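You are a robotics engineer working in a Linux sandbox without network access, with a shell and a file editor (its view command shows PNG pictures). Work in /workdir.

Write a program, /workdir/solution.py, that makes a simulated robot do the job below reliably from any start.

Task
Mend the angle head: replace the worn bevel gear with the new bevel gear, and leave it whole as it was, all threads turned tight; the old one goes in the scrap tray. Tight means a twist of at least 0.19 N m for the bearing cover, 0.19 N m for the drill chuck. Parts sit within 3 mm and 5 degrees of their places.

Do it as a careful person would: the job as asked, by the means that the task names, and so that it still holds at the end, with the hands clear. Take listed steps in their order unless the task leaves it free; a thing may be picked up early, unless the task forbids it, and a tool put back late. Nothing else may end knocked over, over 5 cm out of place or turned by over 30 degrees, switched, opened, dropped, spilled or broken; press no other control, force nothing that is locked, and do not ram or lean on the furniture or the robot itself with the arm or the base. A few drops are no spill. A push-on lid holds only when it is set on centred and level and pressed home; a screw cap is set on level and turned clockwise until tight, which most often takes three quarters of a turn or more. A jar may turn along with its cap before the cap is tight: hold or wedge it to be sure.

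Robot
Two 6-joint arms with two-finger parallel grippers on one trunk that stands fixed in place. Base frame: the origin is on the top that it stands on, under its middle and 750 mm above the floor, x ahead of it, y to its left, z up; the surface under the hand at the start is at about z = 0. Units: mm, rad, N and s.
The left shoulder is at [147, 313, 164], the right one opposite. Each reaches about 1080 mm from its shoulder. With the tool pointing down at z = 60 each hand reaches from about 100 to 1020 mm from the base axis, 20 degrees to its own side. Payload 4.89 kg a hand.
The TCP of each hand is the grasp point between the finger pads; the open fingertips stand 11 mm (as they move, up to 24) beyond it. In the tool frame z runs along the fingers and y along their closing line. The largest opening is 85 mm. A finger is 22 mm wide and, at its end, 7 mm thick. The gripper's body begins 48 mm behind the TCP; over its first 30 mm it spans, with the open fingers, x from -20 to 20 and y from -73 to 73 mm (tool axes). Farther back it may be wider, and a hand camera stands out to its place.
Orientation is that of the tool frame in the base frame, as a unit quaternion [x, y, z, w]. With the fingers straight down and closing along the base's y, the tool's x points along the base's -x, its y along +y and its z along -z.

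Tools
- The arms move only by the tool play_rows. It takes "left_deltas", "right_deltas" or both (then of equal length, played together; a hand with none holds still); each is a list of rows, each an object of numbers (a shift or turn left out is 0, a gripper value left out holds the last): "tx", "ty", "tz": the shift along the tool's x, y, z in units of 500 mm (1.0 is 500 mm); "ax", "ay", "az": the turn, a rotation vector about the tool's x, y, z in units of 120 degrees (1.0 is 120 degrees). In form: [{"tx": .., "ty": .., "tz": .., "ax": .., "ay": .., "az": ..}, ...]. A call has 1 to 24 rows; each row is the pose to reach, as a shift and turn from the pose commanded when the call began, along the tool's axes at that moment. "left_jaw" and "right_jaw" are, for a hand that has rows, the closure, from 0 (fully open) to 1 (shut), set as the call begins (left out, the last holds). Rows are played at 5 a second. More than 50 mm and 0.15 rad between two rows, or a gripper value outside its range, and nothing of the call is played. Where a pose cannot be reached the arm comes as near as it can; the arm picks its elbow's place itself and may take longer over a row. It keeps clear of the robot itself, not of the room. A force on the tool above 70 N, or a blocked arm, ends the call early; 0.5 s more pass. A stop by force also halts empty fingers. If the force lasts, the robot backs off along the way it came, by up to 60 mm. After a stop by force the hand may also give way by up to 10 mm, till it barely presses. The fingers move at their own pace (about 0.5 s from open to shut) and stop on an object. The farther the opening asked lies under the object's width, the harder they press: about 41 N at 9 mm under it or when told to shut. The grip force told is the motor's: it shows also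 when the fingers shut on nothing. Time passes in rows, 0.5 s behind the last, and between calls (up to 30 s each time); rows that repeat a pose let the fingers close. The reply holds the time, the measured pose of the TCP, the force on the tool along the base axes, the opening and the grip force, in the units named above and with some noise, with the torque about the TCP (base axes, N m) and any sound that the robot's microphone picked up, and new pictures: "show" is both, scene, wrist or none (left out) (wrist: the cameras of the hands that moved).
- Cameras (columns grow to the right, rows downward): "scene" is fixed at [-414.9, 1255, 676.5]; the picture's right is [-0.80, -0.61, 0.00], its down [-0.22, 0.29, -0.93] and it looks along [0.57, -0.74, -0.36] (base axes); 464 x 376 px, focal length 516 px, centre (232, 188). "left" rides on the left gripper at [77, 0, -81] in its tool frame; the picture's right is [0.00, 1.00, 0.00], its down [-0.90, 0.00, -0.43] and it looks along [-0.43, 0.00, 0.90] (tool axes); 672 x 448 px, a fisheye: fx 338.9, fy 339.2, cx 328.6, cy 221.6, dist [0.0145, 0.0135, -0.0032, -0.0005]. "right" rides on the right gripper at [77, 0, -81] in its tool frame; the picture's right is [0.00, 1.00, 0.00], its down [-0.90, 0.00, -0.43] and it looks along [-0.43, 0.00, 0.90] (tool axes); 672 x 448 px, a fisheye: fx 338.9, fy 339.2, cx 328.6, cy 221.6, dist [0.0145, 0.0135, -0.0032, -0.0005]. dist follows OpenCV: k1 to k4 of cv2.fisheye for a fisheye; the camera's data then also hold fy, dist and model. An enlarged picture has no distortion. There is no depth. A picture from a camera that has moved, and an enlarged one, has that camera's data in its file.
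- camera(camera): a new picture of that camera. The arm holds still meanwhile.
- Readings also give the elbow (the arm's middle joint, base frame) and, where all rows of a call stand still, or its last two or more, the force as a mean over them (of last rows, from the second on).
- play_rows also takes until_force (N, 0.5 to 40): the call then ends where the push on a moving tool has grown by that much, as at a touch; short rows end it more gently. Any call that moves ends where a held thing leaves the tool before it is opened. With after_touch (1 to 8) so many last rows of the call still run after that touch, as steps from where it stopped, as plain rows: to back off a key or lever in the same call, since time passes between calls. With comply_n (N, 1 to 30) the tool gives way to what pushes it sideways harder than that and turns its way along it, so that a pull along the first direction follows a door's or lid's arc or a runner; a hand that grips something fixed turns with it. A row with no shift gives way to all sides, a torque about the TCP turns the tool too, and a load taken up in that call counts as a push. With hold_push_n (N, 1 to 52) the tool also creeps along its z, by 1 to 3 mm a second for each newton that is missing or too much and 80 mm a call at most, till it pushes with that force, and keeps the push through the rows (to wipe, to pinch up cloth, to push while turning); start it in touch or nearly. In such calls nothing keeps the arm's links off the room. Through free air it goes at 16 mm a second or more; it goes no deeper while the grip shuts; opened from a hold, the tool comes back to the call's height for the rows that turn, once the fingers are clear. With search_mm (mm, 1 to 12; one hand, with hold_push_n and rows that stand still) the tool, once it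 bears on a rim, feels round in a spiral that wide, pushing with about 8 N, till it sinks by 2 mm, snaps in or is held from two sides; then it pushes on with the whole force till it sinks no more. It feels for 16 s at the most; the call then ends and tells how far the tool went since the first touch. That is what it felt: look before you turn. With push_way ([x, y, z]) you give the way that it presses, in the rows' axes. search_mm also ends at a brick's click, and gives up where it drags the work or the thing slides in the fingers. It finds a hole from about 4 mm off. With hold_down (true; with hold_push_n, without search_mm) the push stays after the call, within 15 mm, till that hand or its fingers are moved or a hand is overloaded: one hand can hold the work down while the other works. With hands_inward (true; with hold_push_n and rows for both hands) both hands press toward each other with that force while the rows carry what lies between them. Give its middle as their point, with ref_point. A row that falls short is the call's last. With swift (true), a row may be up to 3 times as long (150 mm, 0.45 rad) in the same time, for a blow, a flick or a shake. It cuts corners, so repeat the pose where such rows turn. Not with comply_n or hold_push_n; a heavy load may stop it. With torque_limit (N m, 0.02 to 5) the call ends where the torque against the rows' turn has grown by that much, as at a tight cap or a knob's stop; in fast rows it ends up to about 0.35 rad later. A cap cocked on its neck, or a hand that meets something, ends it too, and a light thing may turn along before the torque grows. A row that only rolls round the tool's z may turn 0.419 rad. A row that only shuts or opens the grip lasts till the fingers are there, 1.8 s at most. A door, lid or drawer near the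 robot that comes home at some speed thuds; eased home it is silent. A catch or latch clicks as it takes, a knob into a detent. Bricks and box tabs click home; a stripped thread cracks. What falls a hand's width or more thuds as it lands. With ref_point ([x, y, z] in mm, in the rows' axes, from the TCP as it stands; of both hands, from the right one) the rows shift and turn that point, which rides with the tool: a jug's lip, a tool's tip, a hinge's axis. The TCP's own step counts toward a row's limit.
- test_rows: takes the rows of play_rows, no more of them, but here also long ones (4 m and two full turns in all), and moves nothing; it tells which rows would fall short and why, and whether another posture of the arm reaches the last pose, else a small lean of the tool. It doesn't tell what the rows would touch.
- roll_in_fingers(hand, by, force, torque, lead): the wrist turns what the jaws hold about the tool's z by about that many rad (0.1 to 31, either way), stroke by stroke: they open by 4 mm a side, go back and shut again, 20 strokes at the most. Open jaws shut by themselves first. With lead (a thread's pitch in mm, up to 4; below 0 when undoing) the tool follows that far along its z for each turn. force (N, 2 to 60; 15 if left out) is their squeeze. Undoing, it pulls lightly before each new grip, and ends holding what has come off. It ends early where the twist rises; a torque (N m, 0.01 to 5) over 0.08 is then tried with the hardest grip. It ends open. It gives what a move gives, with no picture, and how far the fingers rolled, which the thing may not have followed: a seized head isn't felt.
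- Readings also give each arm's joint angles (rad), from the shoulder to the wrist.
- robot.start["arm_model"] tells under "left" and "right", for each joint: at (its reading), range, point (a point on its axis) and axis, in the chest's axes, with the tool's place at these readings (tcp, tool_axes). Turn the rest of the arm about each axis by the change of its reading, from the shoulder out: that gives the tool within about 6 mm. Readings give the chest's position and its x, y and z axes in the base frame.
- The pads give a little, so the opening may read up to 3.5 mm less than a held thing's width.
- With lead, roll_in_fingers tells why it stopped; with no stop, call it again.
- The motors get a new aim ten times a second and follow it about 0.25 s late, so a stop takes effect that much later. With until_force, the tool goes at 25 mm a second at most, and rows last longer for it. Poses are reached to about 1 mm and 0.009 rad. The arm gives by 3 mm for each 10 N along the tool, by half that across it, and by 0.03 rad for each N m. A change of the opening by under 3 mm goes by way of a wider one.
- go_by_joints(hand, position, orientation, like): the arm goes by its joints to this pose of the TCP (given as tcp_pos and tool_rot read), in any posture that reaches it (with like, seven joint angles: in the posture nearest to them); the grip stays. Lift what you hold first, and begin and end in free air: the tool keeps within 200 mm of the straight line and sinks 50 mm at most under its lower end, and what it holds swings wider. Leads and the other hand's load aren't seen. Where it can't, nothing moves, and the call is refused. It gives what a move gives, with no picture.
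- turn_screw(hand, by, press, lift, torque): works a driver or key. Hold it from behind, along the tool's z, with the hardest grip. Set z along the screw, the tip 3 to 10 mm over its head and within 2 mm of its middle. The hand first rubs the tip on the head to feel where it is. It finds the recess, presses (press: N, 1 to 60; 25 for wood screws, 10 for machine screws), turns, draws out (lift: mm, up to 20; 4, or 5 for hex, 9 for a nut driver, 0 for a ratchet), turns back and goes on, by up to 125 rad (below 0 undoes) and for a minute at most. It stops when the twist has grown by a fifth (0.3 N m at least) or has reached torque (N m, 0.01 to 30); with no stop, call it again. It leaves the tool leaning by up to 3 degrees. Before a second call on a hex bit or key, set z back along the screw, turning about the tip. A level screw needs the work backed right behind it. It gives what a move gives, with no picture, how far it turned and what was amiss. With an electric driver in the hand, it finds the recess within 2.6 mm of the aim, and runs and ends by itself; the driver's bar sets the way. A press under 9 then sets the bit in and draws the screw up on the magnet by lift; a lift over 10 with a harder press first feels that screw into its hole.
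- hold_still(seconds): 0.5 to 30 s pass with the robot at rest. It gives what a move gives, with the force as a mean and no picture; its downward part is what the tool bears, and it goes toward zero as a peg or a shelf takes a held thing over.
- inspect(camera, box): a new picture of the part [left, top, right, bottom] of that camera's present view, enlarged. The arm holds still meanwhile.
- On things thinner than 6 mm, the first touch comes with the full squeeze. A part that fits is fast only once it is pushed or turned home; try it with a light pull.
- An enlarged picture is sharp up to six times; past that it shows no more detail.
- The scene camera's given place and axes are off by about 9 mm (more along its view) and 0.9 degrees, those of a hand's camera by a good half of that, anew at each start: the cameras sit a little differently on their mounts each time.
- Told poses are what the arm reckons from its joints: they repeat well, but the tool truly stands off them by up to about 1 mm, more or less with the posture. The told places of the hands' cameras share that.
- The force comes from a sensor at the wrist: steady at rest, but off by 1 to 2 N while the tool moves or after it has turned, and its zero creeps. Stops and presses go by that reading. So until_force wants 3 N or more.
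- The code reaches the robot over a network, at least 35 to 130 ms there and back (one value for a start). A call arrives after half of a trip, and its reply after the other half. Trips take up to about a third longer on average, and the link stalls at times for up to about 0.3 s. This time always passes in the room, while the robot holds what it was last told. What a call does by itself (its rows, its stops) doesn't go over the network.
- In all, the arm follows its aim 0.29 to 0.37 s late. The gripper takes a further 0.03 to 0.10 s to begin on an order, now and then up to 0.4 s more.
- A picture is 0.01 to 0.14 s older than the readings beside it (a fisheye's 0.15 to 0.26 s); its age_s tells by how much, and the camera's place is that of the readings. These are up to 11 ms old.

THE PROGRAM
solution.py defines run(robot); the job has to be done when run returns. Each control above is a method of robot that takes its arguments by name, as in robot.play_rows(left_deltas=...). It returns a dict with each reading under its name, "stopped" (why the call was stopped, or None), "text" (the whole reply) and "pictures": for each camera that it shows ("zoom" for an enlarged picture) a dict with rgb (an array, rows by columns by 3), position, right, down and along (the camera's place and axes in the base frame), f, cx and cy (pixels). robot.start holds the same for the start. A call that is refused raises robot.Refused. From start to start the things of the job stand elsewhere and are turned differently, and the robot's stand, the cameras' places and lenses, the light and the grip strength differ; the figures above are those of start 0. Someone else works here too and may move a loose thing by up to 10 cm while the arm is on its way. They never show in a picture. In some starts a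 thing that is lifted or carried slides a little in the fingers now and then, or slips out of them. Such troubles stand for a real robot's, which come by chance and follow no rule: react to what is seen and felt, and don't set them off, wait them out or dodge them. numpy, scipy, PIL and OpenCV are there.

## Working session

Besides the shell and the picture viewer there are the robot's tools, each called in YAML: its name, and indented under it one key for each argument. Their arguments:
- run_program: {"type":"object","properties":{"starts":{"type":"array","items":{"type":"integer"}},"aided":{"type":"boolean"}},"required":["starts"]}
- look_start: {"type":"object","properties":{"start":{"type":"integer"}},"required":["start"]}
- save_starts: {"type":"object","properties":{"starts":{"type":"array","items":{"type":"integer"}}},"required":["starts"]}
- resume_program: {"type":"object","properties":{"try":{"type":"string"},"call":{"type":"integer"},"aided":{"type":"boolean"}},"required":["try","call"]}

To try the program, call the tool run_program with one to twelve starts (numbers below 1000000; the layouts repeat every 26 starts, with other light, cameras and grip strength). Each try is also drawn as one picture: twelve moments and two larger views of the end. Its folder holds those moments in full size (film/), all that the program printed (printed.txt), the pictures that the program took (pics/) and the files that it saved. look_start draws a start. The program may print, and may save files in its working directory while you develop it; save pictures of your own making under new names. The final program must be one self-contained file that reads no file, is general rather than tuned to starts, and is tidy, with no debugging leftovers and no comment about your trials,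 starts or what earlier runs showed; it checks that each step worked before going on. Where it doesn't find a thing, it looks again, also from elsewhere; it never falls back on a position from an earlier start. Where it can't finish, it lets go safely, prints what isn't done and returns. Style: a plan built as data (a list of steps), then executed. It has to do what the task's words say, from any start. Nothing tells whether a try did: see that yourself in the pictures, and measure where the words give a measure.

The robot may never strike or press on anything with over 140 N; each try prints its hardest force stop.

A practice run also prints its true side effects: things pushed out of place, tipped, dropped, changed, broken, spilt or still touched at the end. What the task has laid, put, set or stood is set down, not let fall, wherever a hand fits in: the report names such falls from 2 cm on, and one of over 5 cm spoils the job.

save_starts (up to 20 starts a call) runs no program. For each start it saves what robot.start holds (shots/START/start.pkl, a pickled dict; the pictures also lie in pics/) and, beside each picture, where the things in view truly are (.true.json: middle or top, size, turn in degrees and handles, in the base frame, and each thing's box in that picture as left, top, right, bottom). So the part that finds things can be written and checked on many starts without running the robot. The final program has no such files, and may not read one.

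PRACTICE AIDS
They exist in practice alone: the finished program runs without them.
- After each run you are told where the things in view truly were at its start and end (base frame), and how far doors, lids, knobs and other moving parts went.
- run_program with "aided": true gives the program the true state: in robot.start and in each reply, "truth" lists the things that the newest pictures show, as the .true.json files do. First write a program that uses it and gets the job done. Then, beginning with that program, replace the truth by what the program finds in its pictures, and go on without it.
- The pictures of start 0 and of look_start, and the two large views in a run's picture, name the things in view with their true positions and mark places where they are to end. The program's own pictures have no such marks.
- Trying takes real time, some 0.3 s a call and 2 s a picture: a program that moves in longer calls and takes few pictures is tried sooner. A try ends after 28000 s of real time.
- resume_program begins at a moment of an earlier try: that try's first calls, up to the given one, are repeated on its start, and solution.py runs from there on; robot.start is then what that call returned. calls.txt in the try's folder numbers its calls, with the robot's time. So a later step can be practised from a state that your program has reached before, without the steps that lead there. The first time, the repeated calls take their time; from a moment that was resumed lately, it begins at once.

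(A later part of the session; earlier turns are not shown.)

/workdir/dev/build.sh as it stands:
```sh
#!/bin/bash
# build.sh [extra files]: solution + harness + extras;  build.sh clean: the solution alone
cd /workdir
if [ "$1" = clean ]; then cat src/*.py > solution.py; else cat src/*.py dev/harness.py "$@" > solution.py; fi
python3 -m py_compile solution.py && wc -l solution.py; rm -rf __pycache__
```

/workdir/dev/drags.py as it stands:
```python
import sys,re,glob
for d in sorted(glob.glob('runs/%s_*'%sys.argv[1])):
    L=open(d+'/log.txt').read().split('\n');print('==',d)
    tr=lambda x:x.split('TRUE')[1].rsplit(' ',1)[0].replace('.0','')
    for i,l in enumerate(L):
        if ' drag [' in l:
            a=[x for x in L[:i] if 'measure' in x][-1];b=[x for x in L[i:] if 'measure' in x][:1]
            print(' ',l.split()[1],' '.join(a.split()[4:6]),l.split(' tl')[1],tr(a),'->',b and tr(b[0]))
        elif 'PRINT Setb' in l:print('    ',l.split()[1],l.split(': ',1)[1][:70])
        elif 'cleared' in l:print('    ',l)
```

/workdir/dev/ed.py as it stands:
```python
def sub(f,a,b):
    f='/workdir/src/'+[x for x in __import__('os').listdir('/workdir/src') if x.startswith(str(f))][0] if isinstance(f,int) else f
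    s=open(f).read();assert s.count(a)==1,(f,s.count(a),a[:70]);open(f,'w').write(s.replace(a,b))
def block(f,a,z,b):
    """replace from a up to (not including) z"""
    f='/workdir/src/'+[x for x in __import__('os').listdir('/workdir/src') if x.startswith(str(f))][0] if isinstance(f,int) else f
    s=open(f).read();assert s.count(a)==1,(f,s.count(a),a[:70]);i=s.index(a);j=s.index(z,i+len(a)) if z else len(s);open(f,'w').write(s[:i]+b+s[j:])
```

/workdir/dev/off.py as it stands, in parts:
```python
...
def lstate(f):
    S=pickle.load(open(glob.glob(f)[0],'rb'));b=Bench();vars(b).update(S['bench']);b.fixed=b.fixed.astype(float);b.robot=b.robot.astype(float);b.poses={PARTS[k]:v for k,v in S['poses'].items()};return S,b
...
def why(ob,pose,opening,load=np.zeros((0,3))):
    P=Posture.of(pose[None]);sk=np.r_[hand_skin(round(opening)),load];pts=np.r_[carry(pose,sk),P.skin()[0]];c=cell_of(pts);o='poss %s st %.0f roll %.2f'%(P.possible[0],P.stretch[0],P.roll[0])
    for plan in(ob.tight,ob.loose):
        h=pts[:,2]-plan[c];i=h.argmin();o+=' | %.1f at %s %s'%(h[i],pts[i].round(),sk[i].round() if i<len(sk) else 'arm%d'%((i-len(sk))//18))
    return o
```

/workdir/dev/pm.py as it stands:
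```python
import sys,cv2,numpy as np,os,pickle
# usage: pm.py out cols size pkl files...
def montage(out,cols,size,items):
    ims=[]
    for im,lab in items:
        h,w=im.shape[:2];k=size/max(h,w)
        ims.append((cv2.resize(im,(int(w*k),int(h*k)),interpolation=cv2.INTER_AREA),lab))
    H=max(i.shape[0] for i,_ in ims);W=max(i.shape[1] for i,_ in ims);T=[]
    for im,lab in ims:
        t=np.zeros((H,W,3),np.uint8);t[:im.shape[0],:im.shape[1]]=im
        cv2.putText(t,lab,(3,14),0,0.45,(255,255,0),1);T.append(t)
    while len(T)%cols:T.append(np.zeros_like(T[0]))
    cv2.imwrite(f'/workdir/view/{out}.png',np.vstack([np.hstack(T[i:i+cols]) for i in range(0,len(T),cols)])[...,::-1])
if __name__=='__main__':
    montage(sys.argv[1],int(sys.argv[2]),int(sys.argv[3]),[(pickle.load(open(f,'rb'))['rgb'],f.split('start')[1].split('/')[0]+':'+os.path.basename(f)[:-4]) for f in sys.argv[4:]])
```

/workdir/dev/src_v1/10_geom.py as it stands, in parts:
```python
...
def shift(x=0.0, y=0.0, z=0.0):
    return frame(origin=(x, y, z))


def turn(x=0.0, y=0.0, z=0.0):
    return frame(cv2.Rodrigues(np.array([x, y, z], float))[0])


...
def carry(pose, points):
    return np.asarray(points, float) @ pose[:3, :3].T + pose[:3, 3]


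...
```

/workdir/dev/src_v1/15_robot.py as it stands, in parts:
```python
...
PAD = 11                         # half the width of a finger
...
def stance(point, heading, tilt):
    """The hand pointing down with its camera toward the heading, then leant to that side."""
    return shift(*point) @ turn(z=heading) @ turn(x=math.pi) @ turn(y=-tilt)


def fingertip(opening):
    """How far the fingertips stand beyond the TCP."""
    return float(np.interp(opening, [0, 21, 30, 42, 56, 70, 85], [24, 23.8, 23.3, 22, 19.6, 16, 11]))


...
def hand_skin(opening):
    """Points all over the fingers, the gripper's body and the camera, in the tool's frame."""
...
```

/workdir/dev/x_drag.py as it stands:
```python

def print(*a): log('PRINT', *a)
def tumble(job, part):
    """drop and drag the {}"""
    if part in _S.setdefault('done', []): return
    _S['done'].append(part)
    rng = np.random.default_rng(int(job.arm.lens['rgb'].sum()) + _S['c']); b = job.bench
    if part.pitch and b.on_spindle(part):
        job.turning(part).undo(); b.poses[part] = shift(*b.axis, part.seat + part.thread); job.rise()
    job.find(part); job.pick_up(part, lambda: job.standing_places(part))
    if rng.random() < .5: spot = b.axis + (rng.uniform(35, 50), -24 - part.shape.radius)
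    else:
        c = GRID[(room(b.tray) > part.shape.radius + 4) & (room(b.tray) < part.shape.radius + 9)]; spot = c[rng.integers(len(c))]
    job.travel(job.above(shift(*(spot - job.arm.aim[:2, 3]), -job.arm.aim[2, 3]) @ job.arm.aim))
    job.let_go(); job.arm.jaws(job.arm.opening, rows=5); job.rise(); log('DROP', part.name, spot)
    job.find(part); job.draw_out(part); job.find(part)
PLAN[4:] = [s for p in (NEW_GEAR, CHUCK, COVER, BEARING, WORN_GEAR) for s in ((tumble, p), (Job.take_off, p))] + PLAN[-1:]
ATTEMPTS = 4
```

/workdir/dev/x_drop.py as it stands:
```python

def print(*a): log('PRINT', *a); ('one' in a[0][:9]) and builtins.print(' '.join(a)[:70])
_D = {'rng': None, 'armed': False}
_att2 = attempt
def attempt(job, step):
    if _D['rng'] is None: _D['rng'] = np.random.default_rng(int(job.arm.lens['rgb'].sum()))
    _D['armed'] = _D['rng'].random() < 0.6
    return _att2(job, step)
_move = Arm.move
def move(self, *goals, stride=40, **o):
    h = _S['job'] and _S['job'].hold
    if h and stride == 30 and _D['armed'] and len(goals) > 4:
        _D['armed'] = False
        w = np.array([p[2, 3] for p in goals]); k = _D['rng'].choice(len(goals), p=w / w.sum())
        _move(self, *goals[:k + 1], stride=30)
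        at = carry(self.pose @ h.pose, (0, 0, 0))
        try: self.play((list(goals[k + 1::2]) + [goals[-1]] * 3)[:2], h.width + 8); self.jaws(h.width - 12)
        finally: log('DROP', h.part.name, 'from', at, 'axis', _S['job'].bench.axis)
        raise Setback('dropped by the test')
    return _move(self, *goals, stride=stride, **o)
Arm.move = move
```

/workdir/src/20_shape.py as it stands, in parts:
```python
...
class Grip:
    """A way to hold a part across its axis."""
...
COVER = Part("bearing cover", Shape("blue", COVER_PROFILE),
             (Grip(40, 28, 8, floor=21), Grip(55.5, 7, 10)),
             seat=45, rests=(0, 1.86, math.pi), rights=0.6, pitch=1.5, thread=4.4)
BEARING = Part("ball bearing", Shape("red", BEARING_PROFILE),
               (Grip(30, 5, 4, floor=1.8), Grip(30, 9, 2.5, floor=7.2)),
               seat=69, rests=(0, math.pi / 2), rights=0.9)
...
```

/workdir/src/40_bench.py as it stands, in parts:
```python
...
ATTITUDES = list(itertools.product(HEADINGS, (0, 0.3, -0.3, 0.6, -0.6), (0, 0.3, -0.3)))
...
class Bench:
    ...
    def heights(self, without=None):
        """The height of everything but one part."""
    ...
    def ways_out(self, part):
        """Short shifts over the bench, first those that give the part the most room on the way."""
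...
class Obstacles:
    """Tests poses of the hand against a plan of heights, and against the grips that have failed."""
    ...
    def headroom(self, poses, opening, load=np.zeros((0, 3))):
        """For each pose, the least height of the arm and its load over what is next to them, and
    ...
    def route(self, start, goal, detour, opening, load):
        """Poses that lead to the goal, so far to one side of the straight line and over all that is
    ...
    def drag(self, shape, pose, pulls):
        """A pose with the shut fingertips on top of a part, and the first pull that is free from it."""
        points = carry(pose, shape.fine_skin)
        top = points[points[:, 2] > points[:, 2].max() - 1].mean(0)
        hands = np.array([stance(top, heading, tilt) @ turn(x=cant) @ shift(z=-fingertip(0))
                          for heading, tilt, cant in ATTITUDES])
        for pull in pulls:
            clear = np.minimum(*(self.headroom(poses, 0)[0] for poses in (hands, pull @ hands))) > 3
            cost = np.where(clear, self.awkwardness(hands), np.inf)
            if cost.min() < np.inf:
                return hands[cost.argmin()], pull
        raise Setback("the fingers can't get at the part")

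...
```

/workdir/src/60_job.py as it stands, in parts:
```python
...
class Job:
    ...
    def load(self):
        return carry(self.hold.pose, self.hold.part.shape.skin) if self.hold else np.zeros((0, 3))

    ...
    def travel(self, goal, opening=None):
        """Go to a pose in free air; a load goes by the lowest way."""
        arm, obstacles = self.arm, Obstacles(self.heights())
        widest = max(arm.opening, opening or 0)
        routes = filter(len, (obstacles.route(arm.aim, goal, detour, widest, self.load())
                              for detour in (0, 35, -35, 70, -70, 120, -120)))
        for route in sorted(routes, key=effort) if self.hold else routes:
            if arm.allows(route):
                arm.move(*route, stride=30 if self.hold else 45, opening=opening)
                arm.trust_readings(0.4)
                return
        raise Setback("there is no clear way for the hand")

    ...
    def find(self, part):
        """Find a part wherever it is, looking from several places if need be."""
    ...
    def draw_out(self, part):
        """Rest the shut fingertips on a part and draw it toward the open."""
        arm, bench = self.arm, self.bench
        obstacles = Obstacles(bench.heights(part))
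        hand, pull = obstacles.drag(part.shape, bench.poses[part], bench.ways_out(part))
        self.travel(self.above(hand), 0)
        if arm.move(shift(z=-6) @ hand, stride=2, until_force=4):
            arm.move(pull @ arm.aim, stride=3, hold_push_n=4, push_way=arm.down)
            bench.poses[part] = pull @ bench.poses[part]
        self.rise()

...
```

View /workdir/view/a.png

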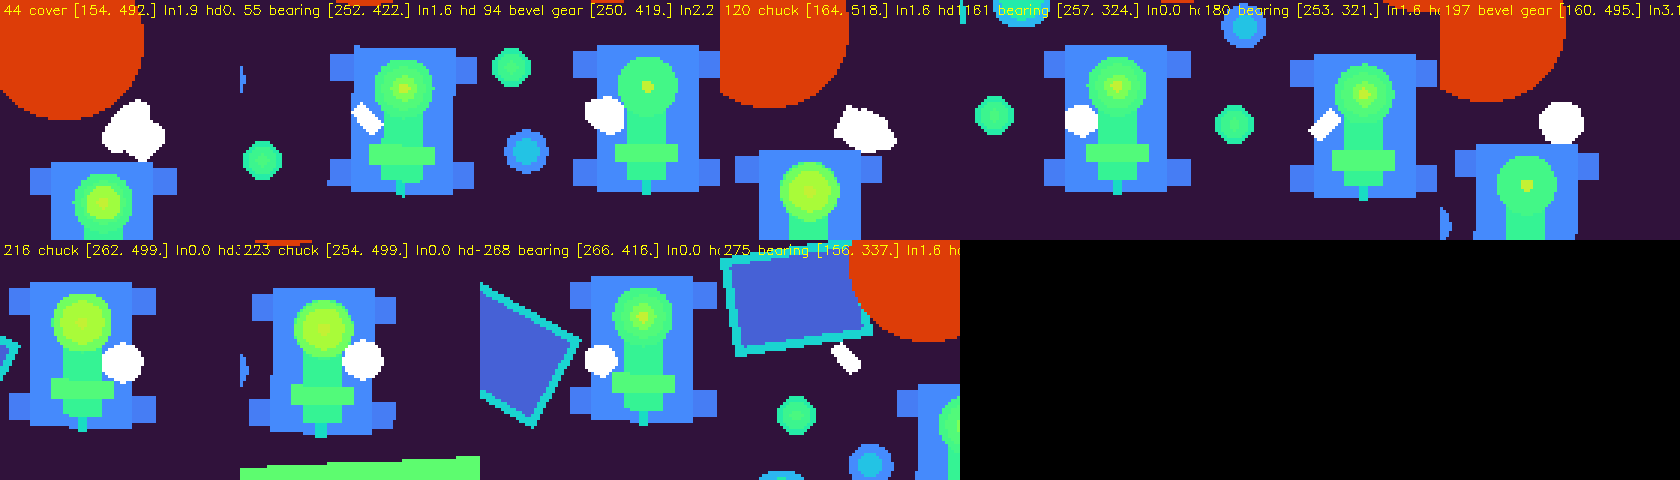

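```bash
cd /workdir; sed -n '/ c156 /,/ c185 /p' runs/023_start266/log.txt | cut -c1-260 | head -24; python3 - <<'E'
import sys; sys.path.insert(0,'dev')
from ed import *
sub(40,'''        hands = np.array([stance(top, heading, tilt) @ turn(x=cant) @ shift(z=-fingertip(0))
                          for heading, tilt, cant in ATTITUDES])
''','''        hands = np.array([stance(top, heading, tilt) @ turn(x=cant)
                          @ shift(-PAD * np.sign(tilt), -6 * np.sign(cant), -fingertip(0))
                          for heading, tilt, cant in ATTITUDES])
''')
sub(40,'''"""A pose with the shut fingertips on top of a part, and the first pull that is free from it."""''','''"""A pose with the shut fingers' lowest corner on top of a part, and the first free pull."""''')
sub(60,'''        widest = max(arm.opening, opening or 0)
        routes = filter(len, (obstacles.route(arm.aim, goal, detour, widest, self.load())''','''        width = arm.opening if opening is None else opening
        routes = filter(len, (obstacles.route(arm.aim, goal, detour, width, self.load())''')
sub(60,"hold_push_n=4, push_way","hold_push_n=6, push_way")
sub('/workdir/dev/x_drag.py',"    job.find(part); job.draw_out(part); job.find(part)\n","")
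sub('/workdir/dev/x_drag.py',"-24 - part.shape.radius","-20 - part.shape.radius")
from off import *
for t,c in((.3,0),(0,.3),(-.3,.3)):
    T=stance((0,0,0),1,t)@turn(x=c)@shift(-PAD*np.sign(t),-6*np.sign(c),-fingertip(0));print(carry(T,hand_skin(0))[:,2].min())
E
sed -i 's/^ATTEMPTS = 4/ATTEMPTS = 6/' dev/x_drag.py; dev/build.sh dev/x_drag.py
```

```text
236.6 c156 measure v31 drill chuck  loc 0.57 [113.4 320.3  18.6] ln90 hd27 TRUE [114.0, 320.0, 19.0] ln90 3.2s
236.6 c156 PRINT Setback in 'take the drill chuck off and stand it aside': the drill chuck is no longer where it was
247.3 c163 measure v33 drill chuck far loc 0.98 [113.6 319.9  18.8] ln90 hd27 TRUE [114.0, 320.0, 19.0] ln90 2.2s
247.3 c163 hold 57.38024984104664 73.38024984104663 [120.1 312.   33.4] hd-0.58 tl0.30 -> [222.  102.   18.8] ln90 hd27 [228.5  94.1  33.4] hd-0.58 tl0.30 0.2s
247.3 c164 TEST right hand would fall short: row 16 (row 16: the arm would meet the robot's body; short by 4.0 mm and 0.035 rad; no clear posture reaches the last pose from here; it does with the tool turned by [0.20
247.3 c165 TEST right hand would fall short: row 16 (row 16: the arm would meet the robot's body; short by 5.0 mm and 0.035 rad; no clear posture reaches the last pose from here; it does with the tool turned by [0.20
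247.3 c166 TEST right hand would fall short: row 16 (row 16: the arm would meet the robot's body; short by 5.0 mm and 0.035 rad; no clear posture reaches the last pose from here; it does with the tool turned by [0.20
247.3 c167 TEST right hand would fall short: row 16 (row 16: the arm would meet the robot's body; short by 5.0 mm and 0.035 rad; no clear posture reaches the last pose from here; it does with the tool turned by [0.20
247.3 c168 TEST right hand would fall short: row 16 (row 16: the arm would meet the robot's body; short by 5.0 mm and 0.035 rad; no clear posture reaches the last pose from here; it does with the tool turned by [0.20
247.3 c169 TEST right hand would fall short: row 16 (row 16: the arm would meet the robot's body; short by 5.0 mm and 0.035 rad; no clear posture reaches the last pose from here; it does with the tool turned by [0.20
247.3 c170 TEST right hand would fall short: row 16 (row 16: the arm would meet the robot's body; short by 5.0 mm and 0.035 rad; no clear posture reaches the last pose from here; it does with the tool turned by [0.20
247.3 c170 PRINT Setback in 'take the drill chuck off and stand it aside': there is no clear way for the hand
252.9 c174 measure v35 drill chuck far loc 0.94 [113.8 319.9  18.8] ln90 hd27 TRUE [114.0, 320.0, 19.0] ln90 2.1s
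252.9 c174 hold 58.02218285832534 74.02218285832534 [122.1 308.2  30.5] hd2.30 tl0.60 -> [222.  102.   18.8] ln90 hd27 [230.3  90.3  30.5] hd2.30 tl0.60 0.3s
258.3 c177 measure v36 drill chuck  loc 1.00 [114.2 319.1  18.8] ln90 hd27 TRUE [114.0, 320.0, 19.0] ln90 0.2s
258.3 c177 hold 58.02218285832535 74.02218285832535 [122.6 307.5  30.5] hd2.31 tl0.60 -> [222.  102.   18.8] ln90 hd27 [230.4  90.4  30.5] hd2.31 tl0.60 0.3s
267.6 c183 PRINT Setback in 'take the drill chuck off and stand it aside': stopped in row 3 (right hand): the held thing left the tool; the commanded pose is now the measured one
273.2 c189 measure v38 drill chuck far loc 0.92 [165.3 287.4  18.2] ln104 hd90 TRUE [165.0, 288.0, 20.0] ln104 2.0s
273.2 c189 hold 37 55 [165.3 287.   30.2] hd-1.57 tl0.16 -> [246.   63.   18.8] ln90 hd120 [247.7  60.1  30.3] hd-1.05 tl0.09 1.8s
282.0 c193 measure v39 drill chuck  loc 0.87 [166.  286.8  21.2] ln106 hd90 TRUE [165.0, 288.0, 20.0] ln104 3.1s
282.0 c193 hold 37 55 [166.  286.7  33.1] hd-1.57 tl0.19 -> [246.   63.   18.8] ln90 hd120 [247.7  60.1  30.3] hd-1.05 tl0.09 1.8s
298.3 c202 inhand v40 drill chuck 1.00 [ 1.   1.  -1.1] [-0.  -0.3 -0. ] [247.6  62.3  71.5] ln90 hd120 TRUE [246.0, 64.0, 69.0] ln88
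307.7 c208 measure v41 drill chuck  loc 0.94 [245.6  66.3  18.8] ln90 hd120 TRUE [245.0, 66.0, 19.0] ln90 0.1s
307.7 c208 hold 37 55 [241.4  73.7  22.7] hd-1.05 tl1.22 -> [216.  165.   27.4] ln0 hd-34 [214.  161.6  35.8] hd-2.09 tl0.35 0.2s
0.0
-0.5910404133226805
-0.5646424733950361
1773 solution.py
```

run_program:
  starts: [260,261,262,264,266,269,270,273]
  aided: true

```text
start 260: the program ran to its end; ended at 567 s after 356 calls; force stops 0; side effects: none; picture: runs/024_start260/film.png
truly, at the start (base frame, mm): new bevel gear middle [216.0, 325.0, 12.0], turned 1.0 degrees; bearing cover middle [222.0, 460.0, 66.0], turned -90.0 degrees; drill chuck middle [222.0, 460.0, 116.0], turned -90.0 degrees; head scrap top [222.0, 70.0, 4.0], turned -92.0 degrees; leaflet middle [465.0, 379.0, 133.0], turned -94.0 degrees
truly, at the end (base frame, mm): new bevel gear middle [245.0, 300.0, 12.0], turned -3.0 degrees; ball bearing middle [135.0, 189.0, 6.0], turned -80.0 degrees; bearing cover middle [280.0, 237.0, 21.0], turned 111.0 degrees; drill chuck middle [161.0, 273.0, 28.0], turned 160.0 degrees; worn bevel gear middle [215.0, 256.0, 12.0], turned -96.0 degrees; head scrap top [222.0, 70.0, 4.0], turned -92.0 degrees; leaflet middle [465.0, 379.0, 133.0], turned -94.0 degrees; scrap tray middle [222.0, 70.0, 14.0], turned -92.0 degrees

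start 261: the program ran to its end; ended at 454 s after 312 calls; force stops 0; side effects: none; picture: runs/024_start261/film.png
truly, at the start (base frame, mm): new bevel gear middle [235.0, 197.0, 12.0], turned -127.0 degrees; bearing cover middle [222.0, 360.0, 66.0], turned -90.0 degrees; drill chuck middle [222.0, 360.0, 116.0], turned -90.0 degrees; head scrap top [222.0, -30.0, 4.0], turned -92.0 degrees; scrap tray middle [222.0, -30.0, 14.0], turned -92.0 degrees
truly, at the end (base frame, mm): new bevel gear middle [259.0, 234.0, 12.0], turned -126.0 degrees; ball bearing middle [268.0, 324.0, 16.0], turned -41.0 degrees; bearing cover middle [190.0, 178.0, 21.0], turned -129.0 degrees; drill chuck middle [138.0, 246.0, 28.0], turned -98.0 degrees; worn bevel gear middle [222.0, 360.0, 58.0], turned -90.0 degrees; head scrap top [223.0, -31.0, 4.0], turned -92.0 degrees; scrap tray middle [223.0, -31.0, 14.0], turned -92.0 degrees; leaflet middle [469.0, 468.0, 133.0], turned -74.0 degrees

start 262: the program ran to its end; ended at 656 s after 424 calls; force stops 0; side effects: head scrap was pushed out of place; picture: runs/024_start262/film.png
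truly, at the start (base frame, mm): new bevel gear middle [264.0, 291.0, 12.0], turned 176.0 degrees; bearing cover middle [222.0, 460.0, 66.0], turned -90.0 degrees; drill chuck middle [222.0, 460.0, 116.0], turned -90.0 degrees; head scrap top [144.0, 135.0, 4.0], turned -98.0 degrees; leaflet middle [536.0, 453.0, 133.0], turned -84.0 degrees
truly, at the end (base frame, mm): new bevel gear middle [246.0, 309.0, 12.0], turned -145.0 degrees; ball bearing middle [219.0, 195.0, 6.0], turned 76.0 degrees; bearing cover middle [159.0, 271.0, 21.0], turned 3.0 degrees; drill chuck middle [306.0, 211.0, 28.0], turned 70.0 degrees; worn bevel gear middle [333.0, 321.0, 12.0], turned 46.0 degrees; head scrap top [81.0, 85.0, 4.0], turned -98.0 degrees; scrap tray middle [81.0, 85.0, 14.0], turned -98.0 degrees

start 264: the program ran to its end; ended at 456 s after 293 calls; force stops 0; side effects: none; picture: runs/024_start264/film.png
truly, at the start (base frame, mm): new bevel gear middle [239.0, 190.0, 12.0], turned 90.0 degrees; bearing cover middle [222.0, 460.0, 66.0], turned -90.0 degrees; drill chuck middle [222.0, 460.0, 116.0], turned -90.0 degrees; head scrap top [111.0, 259.0, 4.0], turned 93.0 degrees
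truly, at the end (base frame, mm): new bevel gear middle [273.0, 152.0, 12.0], turned 77.0 degrees; ball bearing middle [209.0, 236.0, 6.0], turned -32.0 degrees; bearing cover middle [186.0, 132.0, 21.0], turned 162.0 degrees; drill chuck middle [261.0, 306.0, 28.0], turned -65.0 degrees; worn bevel gear middle [314.0, 238.0, 12.0], turned -38.0 degrees; head scrap top [94.0, 263.0, 4.0], turned 93.0 degrees; leaflet middle [533.0, 379.0, 133.0], turned -104.0 degrees; scrap tray middle [94.0, 263.0, 14.0], turned 93.0 degrees

start 266: the program ran to its end; ended at 412 s after 269 calls; force stops 0; side effects: none; picture: runs/024_start266/film.png
truly, at the start (base frame, mm): new bevel gear middle [156.0, 180.0, 12.0], turned 46.0 degrees; bearing cover middle [222.0, 460.0, 66.0], turned -90.0 degrees; drill chuck middle [222.0, 460.0, 116.0], turned -90.0 degrees; head scrap top [288.0, 289.0, 4.0], turned -173.0 degrees; leaflet middle [547.0, 419.0, 133.0], turned -105.0 degrees
truly, at the end (base frame, mm): new bevel gear middle [139.0, 232.0, 12.0], turned 51.0 degrees; ball bearing middle [264.0, 427.0, 16.0], turned -89.0 degrees; bearing cover middle [203.0, 168.0, 21.0], turned -87.0 degrees; drill chuck middle [267.0, 105.0, 28.0], turned 115.0 degrees; worn bevel gear middle [222.0, 460.0, 58.0], turned -90.0 degrees; head scrap top [288.0, 290.0, 4.0], turned -173.0 degrees; scrap tray middle [288.0, 290.0, 14.0], turned -173.0 degrees

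start 269: the program ran to its end; ended at 527 s after 346 calls; force stops 0; side effects: none; picture: runs/024_start269/film.png
truly, at the start (base frame, mm): new bevel gear middle [259.0, 362.0, 12.0], turned 55.0 degrees; bearing cover middle [222.0, 460.0, 66.0], turned -90.0 degrees; drill chuck middle [222.0, 460.0, 116.0], turned -90.0 degrees; head scrap top [278.0, 240.0, 4.0], turned -11.0 degrees; leaflet middle [514.0, 499.0, 133.0], turned -80.0 degrees; scrap tray middle [278.0, 240.0, 14.0], turned -11.0 degrees
truly, at the end (base frame, mm): new bevel gear middle [116.0, 228.0, 12.0], turned 56.0 degrees; ball bearing middle [308.0, 17.0, 6.0], turned -58.0 degrees; bearing cover middle [207.0, -39.0, 21.0], turned -99.0 degrees; drill chuck middle [217.0, 130.0, 28.0], turned -16.0 degrees; worn bevel gear middle [254.0, 348.0, 12.0], turned -87.0 degrees; head scrap top [280.0, 236.0, 4.0], turned -11.0 degrees; scrap tray middle [280.0, 236.0, 14.0], turned -11.0 degrees

start 270: the program ran to its end; ended at 503 s after 335 calls; force stops 0; side effects: none; picture: runs/024_start270/film.png
truly, at the start (base frame, mm): new bevel gear middle [192.0, 204.0, 12.0], turned -12.0 degrees; bearing cover middle [222.0, 360.0, 66.0], turned -90.0 degrees; drill chuck middle [222.0, 360.0, 116.0], turned -90.0 degrees; head scrap top [222.0, -30.0, 4.0], turned -92.0 degrees; leaflet middle [507.0, 429.0, 133.0], turned -82.0 degrees; scrap tray middle [222.0, -30.0, 14.0], turned -92.0 degrees
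truly, at the end (base frame, mm):

start 273: the program ran to its end; ended at 461 s after 299 calls; force stops 0; side effects: none; picture: runs/024_start273/film.png
truly, at the start (base frame, mm): new bevel gear middle [197.0, 89.0, 12.0], turned 121.0 degrees; bearing cover middle [222.0, 360.0, 66.0], turned -90.0 degrees; drill chuck middle [222.0, 360.0, 116.0], turned -90.0 degrees; head scrap top [130.0, 244.0, 4.0], turned -89.0 degrees; leaflet middle [546.0, 372.0, 133.0], turned -98.0 degrees; scrap tray middle [130.0, 244.0, 14.0], turned -89.0 degrees
truly, at the end (base frame, mm): new bevel gear middle [248.0, 221.0, 12.0], turned 167.0 degrees; ball bearing middle [265.0, 324.0, 16.0], turned -90.0 degrees; bearing cover middle [299.0, 24.0, 21.0], turned -80.0 degrees; drill chuck middle [239.0, 143.0, 28.0], turned -47.0 degrees; worn bevel gear middle [222.0, 360.0, 58.0], turned -90.0 degrees; head scrap top [125.0, 242.0, 4.0], turned -92.0 degrees; scrap tray middle [125.0, 242.0, 14.0], turned -92.0 degrees; leaflet middle [546.0, 372.0, 133.0], turned -98.0 degrees
```

```bash
cd /workdir; python3 dev/drags.py 024; grep -c DROP runs/024_*/log.txt; grep -h "Not done" runs/024_*/log.txt | cut -c1-80
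```

```text
== runs/024_start260
     c41 there is no clear way for the hand
  c299 ball bearing 0.00 by [ -7.8 -29. ]  [256, 421, 16] ln0 ->  [249, 395, 11] ln21
     c304 the fingers had no room to take the ball bearing
== runs/024_start261
  c47 new bevel 0.00 by [ 26. -15.]  [195, 1, 16] ln0 ->  [220, -13, 16] ln0
     c52 the fingers had no room to take the new bevel gear
     c288 the fingers can't get at the part
     c292 the fingers can't get at the part
     c296 the fingers can't get at the part
     c300 the fingers can't get at the part
     c304 the fingers can't get at the part
     c308 the fingers can't get at the part
== runs/024_start262
  c140 drill chuck 0.00 by [ -7.8 -29. ]  [262, 422, 38] ln0 ->  [271, 362, 19] ln90
     c145 the fingers had no room to take the drill chuck
     c168 the arm fell short
  c243 bearing cover 0.00 by [-26. -15.]  [164, 161, 25] ln0 ->  [143, 150, 25] ln0
     c248 the fingers had no room to take the bearing cover
  c254 bearing cover 0.00 by [-21.2 -21.2]  [143, 150, 25] ln0 ->  [126, 134, 25] ln0
     c259 the fingers had no room to take the bearing cover
  c274 bearing cover 0.00 by [-21.2 -21.2]  [126, 134, 25] ln0 ->  [108, 117, 25] ln0
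     c279 the fingers had no room to take the bearing cover
  c294 bearing cover 0.00 by [-21.2 -21.2]  [108, 117, 25] ln0 ->  [89, 97, 25] ln0
     c299 the fingers had no room to take the bearing cover
== runs/024_start264
     c38 the fingers didn't close on the new bevel gear
     c104 there is no clear way for the hand
  c221 ball bearing 0.30 by [-29.    7.8]  [138, 235, 10] ln0 ->  [111, 243, 10] ln0
     c227 the fingers had no room to take the ball bearing
== runs/024_start266
     c41 there is no clear way for the hand
     c245 the fingers can't get at the part
     c249 the fingers can't get at the part
     c253 the fingers can't get at the part
     c257 the fingers can't get at the part
     c261 the fingers can't get at the part
     c265 the fingers can't get at the part
== runs/024_start269
     c41 there is no clear way for the hand
     471.1 c309 cleared a neighbour
     c309 the fingers had no room to take the worn bevel gear
  c315 worn bevel 0.00 by [ 15. -26.]  [243, 274, 16] ln0 ->  [257, 250, 16] ln0
     c320 the fingers had no room to take the worn bevel gear
== runs/024_start270
  c49 new bevel 0.00 by [ 15. -26.]  [198, 10, 16] ln0 ->  [213, -15, 16] ln0
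     c54 the fingers had no room to take the new bevel gear
  c304 worn bevel 0.00 by [ 15. -26.]  [222, 360, 58] ln0 ->  [222, 360, 58] ln0
     c309 the fingers had no room to take the worn bevel gear
== runs/024_start273
  c143 drill chuck 0.00 by [ -7.8 -29. ]  [263, 321, 38] ln0 ->  [288, 264, 18] ln90
     c148 the fingers had no room to take the drill chuck
     c275 the fingers can't get at the part
     c279 the fingers can't get at the part
     c283 the fingers can't get at the part
     c287 the fingers can't get at the part
     c291 the fingers can't get at the part
     c295 the fingers can't get at the part
runs/024_start260/log.txt:4
runs/024_start261/log.txt:4
runs/024_start262/log.txt:5
runs/024_start264/log.txt:3
runs/024_start266/log.txt:3
runs/024_start269/log.txt:4
runs/024_start270/log.txt:5
runs/024_start273/log.txt:4
454.1 c312 PRINT Not done: take the ball bearing off and stand it aside; drop an
412.4 c269 PRINT Not done: take the ball bearing off and stand it aside; drop an
460.9 c299 PRINT Not done: take the ball bearing off and stand it aside; drop an
```

```bash
cd /workdir; tail -22 runs/024_start270/log.txt | cut -c1-200; grep -B3 -A1 "c168 PRINT" runs/024_start262/log.txt | cut -c1-330; python3 - <<'E'
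import sys; sys.path.insert(0,'dev')
from off import *
for s in (261,266,273):
    S,b=lstate('runs/024_start%d/state11*'%s);T=b.poses[BEARING];ob=Obstacles(b.heights(BEARING));top=carry(T,(0,0,12));print(top-[*b.axis,0],[w[:2,3].round() for w in b.ways_out(BEARING)])
    hands=np.array([stance(top,h,t)@turn(x=c)@shift(-PAD*np.sign(t),-6*np.sign(c),-fingertip(0)) for h,t,c in ATTITUDES])
    r=ob.headroom(hands,0)[0];i=r.argmax();print(ATTITUDES[i],why(ob,hands[i],0))
    for d in (4,8,12):print(d,(ob.headroom(shift(y=-d)@hands,0)[0]>3).sum(),end=';')
E
```

```text
398.3 c266 hold 30.0 46.0 [255.9 307.9  37.2] hd-1.57 tl0.30 -> [348.  126.    6.2] ln0 hd0 [348.  119.4  27.2] hd-1.57 tl0.30 0.4s
409.7 c275 inhand v53 ball bearing 1.00 [-0.1  0.8  0.7] [-0.1  0.2 -0. ] [348.2 126.6  26.7] ln1 hd42 TRUE [348.0, 127.0, 26.0] ln180
417.7 c281 measure v54 ball bearing  loc 1.00 [348.2 126.    6.9] ln0 hd-12 TRUE [348.0, 127.0, 6.0] ln180 0.1s
417.7 c281 STEP drop and drag the worn bevel gear
423.2 c286 measure v56 worn bevel gear far fit 0.75 [222.  359.9  57.5] ln0 hd0 TRUE [222.0, 360.0, 58.0] ln0 0.5s
423.2 c286 hold 21.5 39.5 [222.  359.9  82. ] hd-1.83 tl0.00 -> [264.  129.   11.5] ln0 hd0 [264.  129.   36.1] hd-2.09 tl0.00 0.2s
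427.3 c289 measure v57 worn bevel gear  fit 0.78 [222.  359.9  56.4] ln0 hd0 TRUE [222.0, 360.0, 58.0] ln0 0.5s
427.3 c289 hold 21.5 39.5 [222.  359.9  80.9] hd-1.83 tl0.00 -> [264.  129.   11.5] ln0 hd0 [264.  129.   36.1] hd-2.09 tl0.00 0.3s
446.1 c300 DROP worn bevel gear [204.   6.]
446.1 c300 STEP take the worn bevel gear off and stand it aside
449.5 c304 measure v59 worn bevel gear far loc 0.87 [203.7   9.2  15.5] ln0 hd0 TRUE [222.0, 360.0, 58.0] ln0 2.1s
449.5 c304 NOHOLD worn bevel gear 0.9s
449.5 c304 drag [203.7   9.2  51. ] hd-1.83 tl0.00 by [ 15. -26.]
464.9 c309 PRINT Setback in 'take the worn bevel gear off and stand it aside': the fingers had no room to take the worn bevel gear
470.3 c315 measure v61 worn bevel gear far loc 0.89 [218.3 -16.3  15.5] ln0 hd0 TRUE [222.0, 360.0, 58.0] ln0 2.2s
470.3 c315 hold 21.5 39.5 [218.3 -16.3  40.1] hd-2.55 tl0.00 -> [264.  129.   11.5] ln0 hd0 [264.  129.   36.1] hd-2.09 tl0.00 0.2s
475.6 c318 measure v62 worn bevel gear  loc 0.90 [217.2 -17.7  15.5] ln0 hd0 TRUE [222.0, 360.0, 58.0] ln0 3.3s
475.6 c318 hold 21.5 39.5 [217.2 -17.7  40.1] hd-2.64 tl0.00 -> [264.  129.   11.5] ln0 hd0 [264.  129.   36.1] hd-2.09 tl0.00 0.2s
488.9 c327 inhand v63 worn bevel gear 0.93 [-0.   0.1  0.2] [ 0.  -0.7  0. ] [264.8 129.2  31.1] ln1 hd49 TRUE [222.0, 360.0, 58.0] ln0
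496.7 c333 measure v64 worn bevel gear  loc 0.90 [264.3 129.6  11.5] ln0 hd0 TRUE [222.0, 360.0, 58.0] ln0 2.0s
496.7 c333 STEP take the hand clear
502.8 c335 PRINT Done: the new gear is in, the head is closed tight and the worn gear is in the tray.
233.0 c155 hold 37 55 [272.9 356.3  27. ] hd-1.30 tl0.79 -> [162.  273.   27.4] ln0 hd107 [166.1 280.1  33.2] hd-2.09 tl0.79 0.2s
247.5 c165 inhand v27 drill chuck 0.91 [-0.6  0.1 -1.7] [-0.   1.3  0. ] [162.  273.6  74.4] ln3 hd-113 TRUE [162.0, 273.0, 75.0] ln1
253.9 c168 NOTE right hand out of reach, approached as far as the arm can: row 8 (row 8: the arm would meet the robot's body; short by 4.0 mm and 0.0 rad)
253.9 c168 PRINT Setback in 'take the drill chuck off and stand it aside': the arm fell short
272.7 c181 measure v29 drill chuck far loc 0.02 [193.  174.1  27.4] ln0 hd0 TRUE [306.0, 211.0, 28.0] ln0 1.9s
[ 45.58 -35.49  87.5 ] [array([ 26., -15.]), array([ 21., -21.]), array([29., -8.]), array([ 15., -26.]), array([30.,  0.]), array([  8., -29.])]
(np.float64(0.5235987755982988), 0.3, 0.3) poss True st 689 roll -2.65 | 59.7 at [266. 340. 108.] [ 11. -14.   8.] | 41.2 at [265. 330.  89.] [11.  0. 24.]
4 294;8 294;12 299;[ 41.76 -34.1   89.72] [array([ 21., -21.]), array([ 26., -15.]), array([ 15., -26.]), array([29., -8.]), array([  8., -29.]), array([30.,  0.])]
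(np.float64(0.7853981633974483), 0.3, 0.3) poss True st 808 roll -2.84 | 62.0 at [258. 440. 110.] [ 11. -14.   8.] | 41.7 at [255. 436.  94.] [11. -8. 24.]
4 174;8 180;12 188;[ 43.34 -35.66  87.9 ] [array([ 21., -21.]), array([ 26., -15.]), array([ 15., -26.]), array([29., -8.]), array([  8., -29.]), array([30.,  0.])]
(np.float64(4.1887902047863905), -0.3, -0.3) poss True st 743 roll -0.01 | 64.8 at [295. 329. 121.] [-19. -17. -18.] | 39.9 at [254. 332.  92.] [-11.   8.  24.]
4 293;8 293;12 296;
```

```bash
cd /workdir; python3 - <<'E'
import sys; sys.path.insert(0,'dev')
from off import *
for s,p in ((261,(268,324)),(266,(264,427)),(273,(265,324))):
    S,b=lstate('runs/024_start%d/state11*'%s);T=b.poses[BEARING]=shift(*p,10);ob=Obstacles(b.heights(BEARING));top=carry(T,(0,0,12));print(top-[*b.axis,0],[w[:2,3].round() for w in b.ways_out(BEARING)])
    hands=np.array([stance(top,h,t)@turn(x=c)@shift(-PAD*np.sign(t),-6*np.sign(c),-fingertip(0)) for h,t,c in ATTITUDES])
    r=ob.headroom(hands,0)[0];i=r.argmax();print(ATTITUDES[i],why(ob,hands[i],0))
    for i in (6*15,18*15,18*15+3,12*15,12*15+1,12*15+2):print('   ',ATTITUDES[i],why(ob,hands[i],0))
    for d in (4,8,12):print(d,(ob.headroom(shift(y=-d)@hands,0)[0]>3).sum(),end=';')
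E
tail -5 runs/024_start261/log.txt | cut -c1-150
```

```text
[ 46.09 -35.95  22.  ] [array([ -8., -29.]), array([-15., -26.]), array([ -0., -30.]), array([-21., -21.]), array([  8., -29.]), array([ 15., -26.])]
(np.float64(3.926990816987241), -0.3, 0) poss True st 740 roll 0.30 | -3.8 at [263. 339.  44.] [-11.  14.   1.] | -26.7 at [275. 320.  29.] [-11.  -8.  16.]
    (np.float64(1.5707963267948966), 0, 0) poss True st 673 roll 2.70 | -18.0 at [282. 328.  38.] [ 4. 14.  8.] | -34.0 at [276. 320.  22.] [-4.  8. 24.]
    (np.float64(4.71238898038469), 0, 0) poss True st 673 roll -0.45 | -18.0 at [282. 335.  38.] [-11. -14.   8.] | -34.0 at [276. 335.  22.] [-11.  -8.  24.]
    (np.float64(4.71238898038469), 0.3, 0) poss True st 605 roll -0.47 | -27.5 at [276. 345.  29.] [-11.  -8.  24.] | -34.0 at [276. 324.  22.] [11. -8. 24.]
    (np.float64(3.141592653589793), 0, 0) poss True st 673 roll 1.13 | -34.0 at [279. 332.  22.] [-11.   8.  24.] | -34.0 at [279. 324.  22.] [-11.   0.  24.]
    (np.float64(3.141592653589793), 0, 0.3) poss True st 750 roll 1.18 | -21.1 at [279. 336.  35.] [-11.  14.   8.] | -34.6 at [279. 326.  21.] [-11.   8.  24.]
    (np.float64(3.141592653589793), 0, -0.3) poss True st 600 roll 1.10 | -32.2 at [279. 330.  24.] [-11.   0.  24.] | -34.6 at [279. 322.  21.] [-11.  -8.  24.]
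4 13;8 76;12 128;[ 41.68 -32.62  22.  ] [array([ -8., -29.]), array([ -0., -30.]), array([-15., -26.]), array([  8., -29.]), array([-21., -21.]), array([ 15., -26.])]
(np.float64(0.0), 0, 0) poss True st 771 roll -1.96 | -10.0 at [253. 441.  38.] [-11. -14.   8.] | -34.0 at [275. 427.  22.] [11.  0. 24.]
    (np.float64(1.5707963267948966), 0, 0) poss True st 771 roll 2.75 | -26.0 at [264. 438.  22.] [11.  0. 24.] | -36.0 at [233. 446.  64.] [ 19. -31. -18.]
    (np.float64(4.71238898038469), 0, 0) poss True st 771 roll -0.39 | -26.0 at [264. 438.  22.] [-11.   0.  24.] | -36.0 at [233. 446.  64.] [-19.  31. -18.]
    (np.float64(4.71238898038469), 0.3, 0) poss True st 703 roll -0.41 | -21.7 at [272. 441.  26.] [-4. -8. 24.] | -34.0 at [272. 427.  22.] [11. -8. 24.]
    (np.float64(3.141592653589793), 0, 0) poss True st 771 roll 1.18 | -10.0 at [275. 441.  38.] [-11.  14.   8.] | -34.0 at [275. 427.  22.] [-11.   0.  24.]
    (np.float64(3.141592653589793), 0, 0.3) poss False st 849 roll 1.23 | -13.1 at [275. 439.  35.] [-11.  14.   8.] | -34.6 at [275. 429.  21.] [-11.   8.  24.]
    (np.float64(3.141592653589793), 0, -0.3) poss True st 699 roll 1.16 | -21.9 at [275. 440.  26.] [-11.   8.  24.] | -34.6 at [275. 425.  21.] [-11.  -8.  24.]
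4 0;8 27;12 98;[ 42.91 -36.11  22.  ] [array([ -8., -29.]), array([ -0., -30.]), array([-15., -26.]), array([  8., -29.]), array([-21., -21.]), array([ 15., -26.])]
(np.float64(4.1887902047863905), -0.3, -0.3) poss True st 727 roll -0.01 | -1.1 at [294. 329.  55.] [-19. -17. -18.] | -26.0 at [254. 332.  26.] [-11.   8.  24.]
    (np.float64(1.5707963267948966), 0, 0) poss True st 672 roll 2.70 | -18.0 at [279. 335.  38.] [11. 14.  8.] | -34.0 at [273. 320.  22.] [-4.  8. 24.]
    (np.float64(4.71238898038469), 0, 0) poss True st 672 roll -0.44 | -18.0 at [279. 335.  38.] [-11. -14.   8.] | -34.0 at [273. 335.  22.] [-11.  -8.  24.]
    (np.float64(4.71238898038469), 0.3, 0) poss True st 604 roll -0.47 | -21.7 at [273. 338.  26.] [-4. -8. 24.] | -34.0 at [273. 324.  22.] [11. -8. 24.]
    (np.float64(3.141592653589793), 0, 0) poss True st 672 roll 1.13 | -10.0 at [276. 338.  38.] [-11.  14.   8.] | -34.0 at [276. 324.  22.] [-11.   0.  24.]
    (np.float64(3.141592653589793), 0, 0.3) poss True st 749 roll 1.18 | -6.2 at [276. 339.  42.] [-11.  14.   1.] | -34.6 at [276. 326.  21.] [-11.   8.  24.]
    (np.float64(3.141592653589793), 0, -0.3) poss True st 599 roll 1.10 | -4.8 at [276. 338.  43.] [-11.  14.   8.] | -34.6 at [276. 322.  21.] [-11.  -8.  24.]
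4 35;8 105;12 144;447.9 c308 measure v56 ball bearing far loc 1.00 [266.6 325.3  16.2] ln0 hd0 TRUE [268.0, 324.0, 16.0] ln180 2.0s
447.9 c308 NOHOLD ball bearing 1.0s
447.9 c308 PRINT Setback in 'take the ball bearing off and stand it aside': the fingers can't get at the part
453.1 c310 STEP take the hand clear
454.1 c312 PRINT Not done: take the ball bearing off and stand it aside; drop and drag the worn bevel gear; take the worn bevel gear off and stand it 
```

```bash
cd /workdir; python3 - <<'E'
import sys; sys.path.insert(0,'dev')
from ed import *
block(40,'''        hands = np.array([stance(top, heading, tilt) @ turn(x=cant)''','''            cost = np.where(clear''','''        centred = np.array([stance(top, heading, tilt) @ turn(x=cant)
                            @ shift(-PAD * np.sign(tilt), -6 * np.sign(cant), -fingertip(0))
                            for heading, tilt, cant in ATTITUDES])
        for lead, pull in itertools.product((0, 0.15, 0.3), pulls):
            hands = shift(*lead * pull[:3, 3]) @ centred
            clear = np.minimum(*(self.headroom(poses, 0)[0] for poses in (hands, pull @ hands))) > 3
''')
sub(60,"shift(z=-6) @ hand","shift(z=-8) @ hand")
sub(20,"(Grip(40, 28, 8, floor=21), Grip(55.5, 7, 10)),","(Grip(40, 28, 8, floor=21), Grip(55.5, 7, 10), Grip(40, 34, 4, floor=30)),")
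E
dev/build.sh dev/x_drop.py
```

```text
1778 solution.py
```

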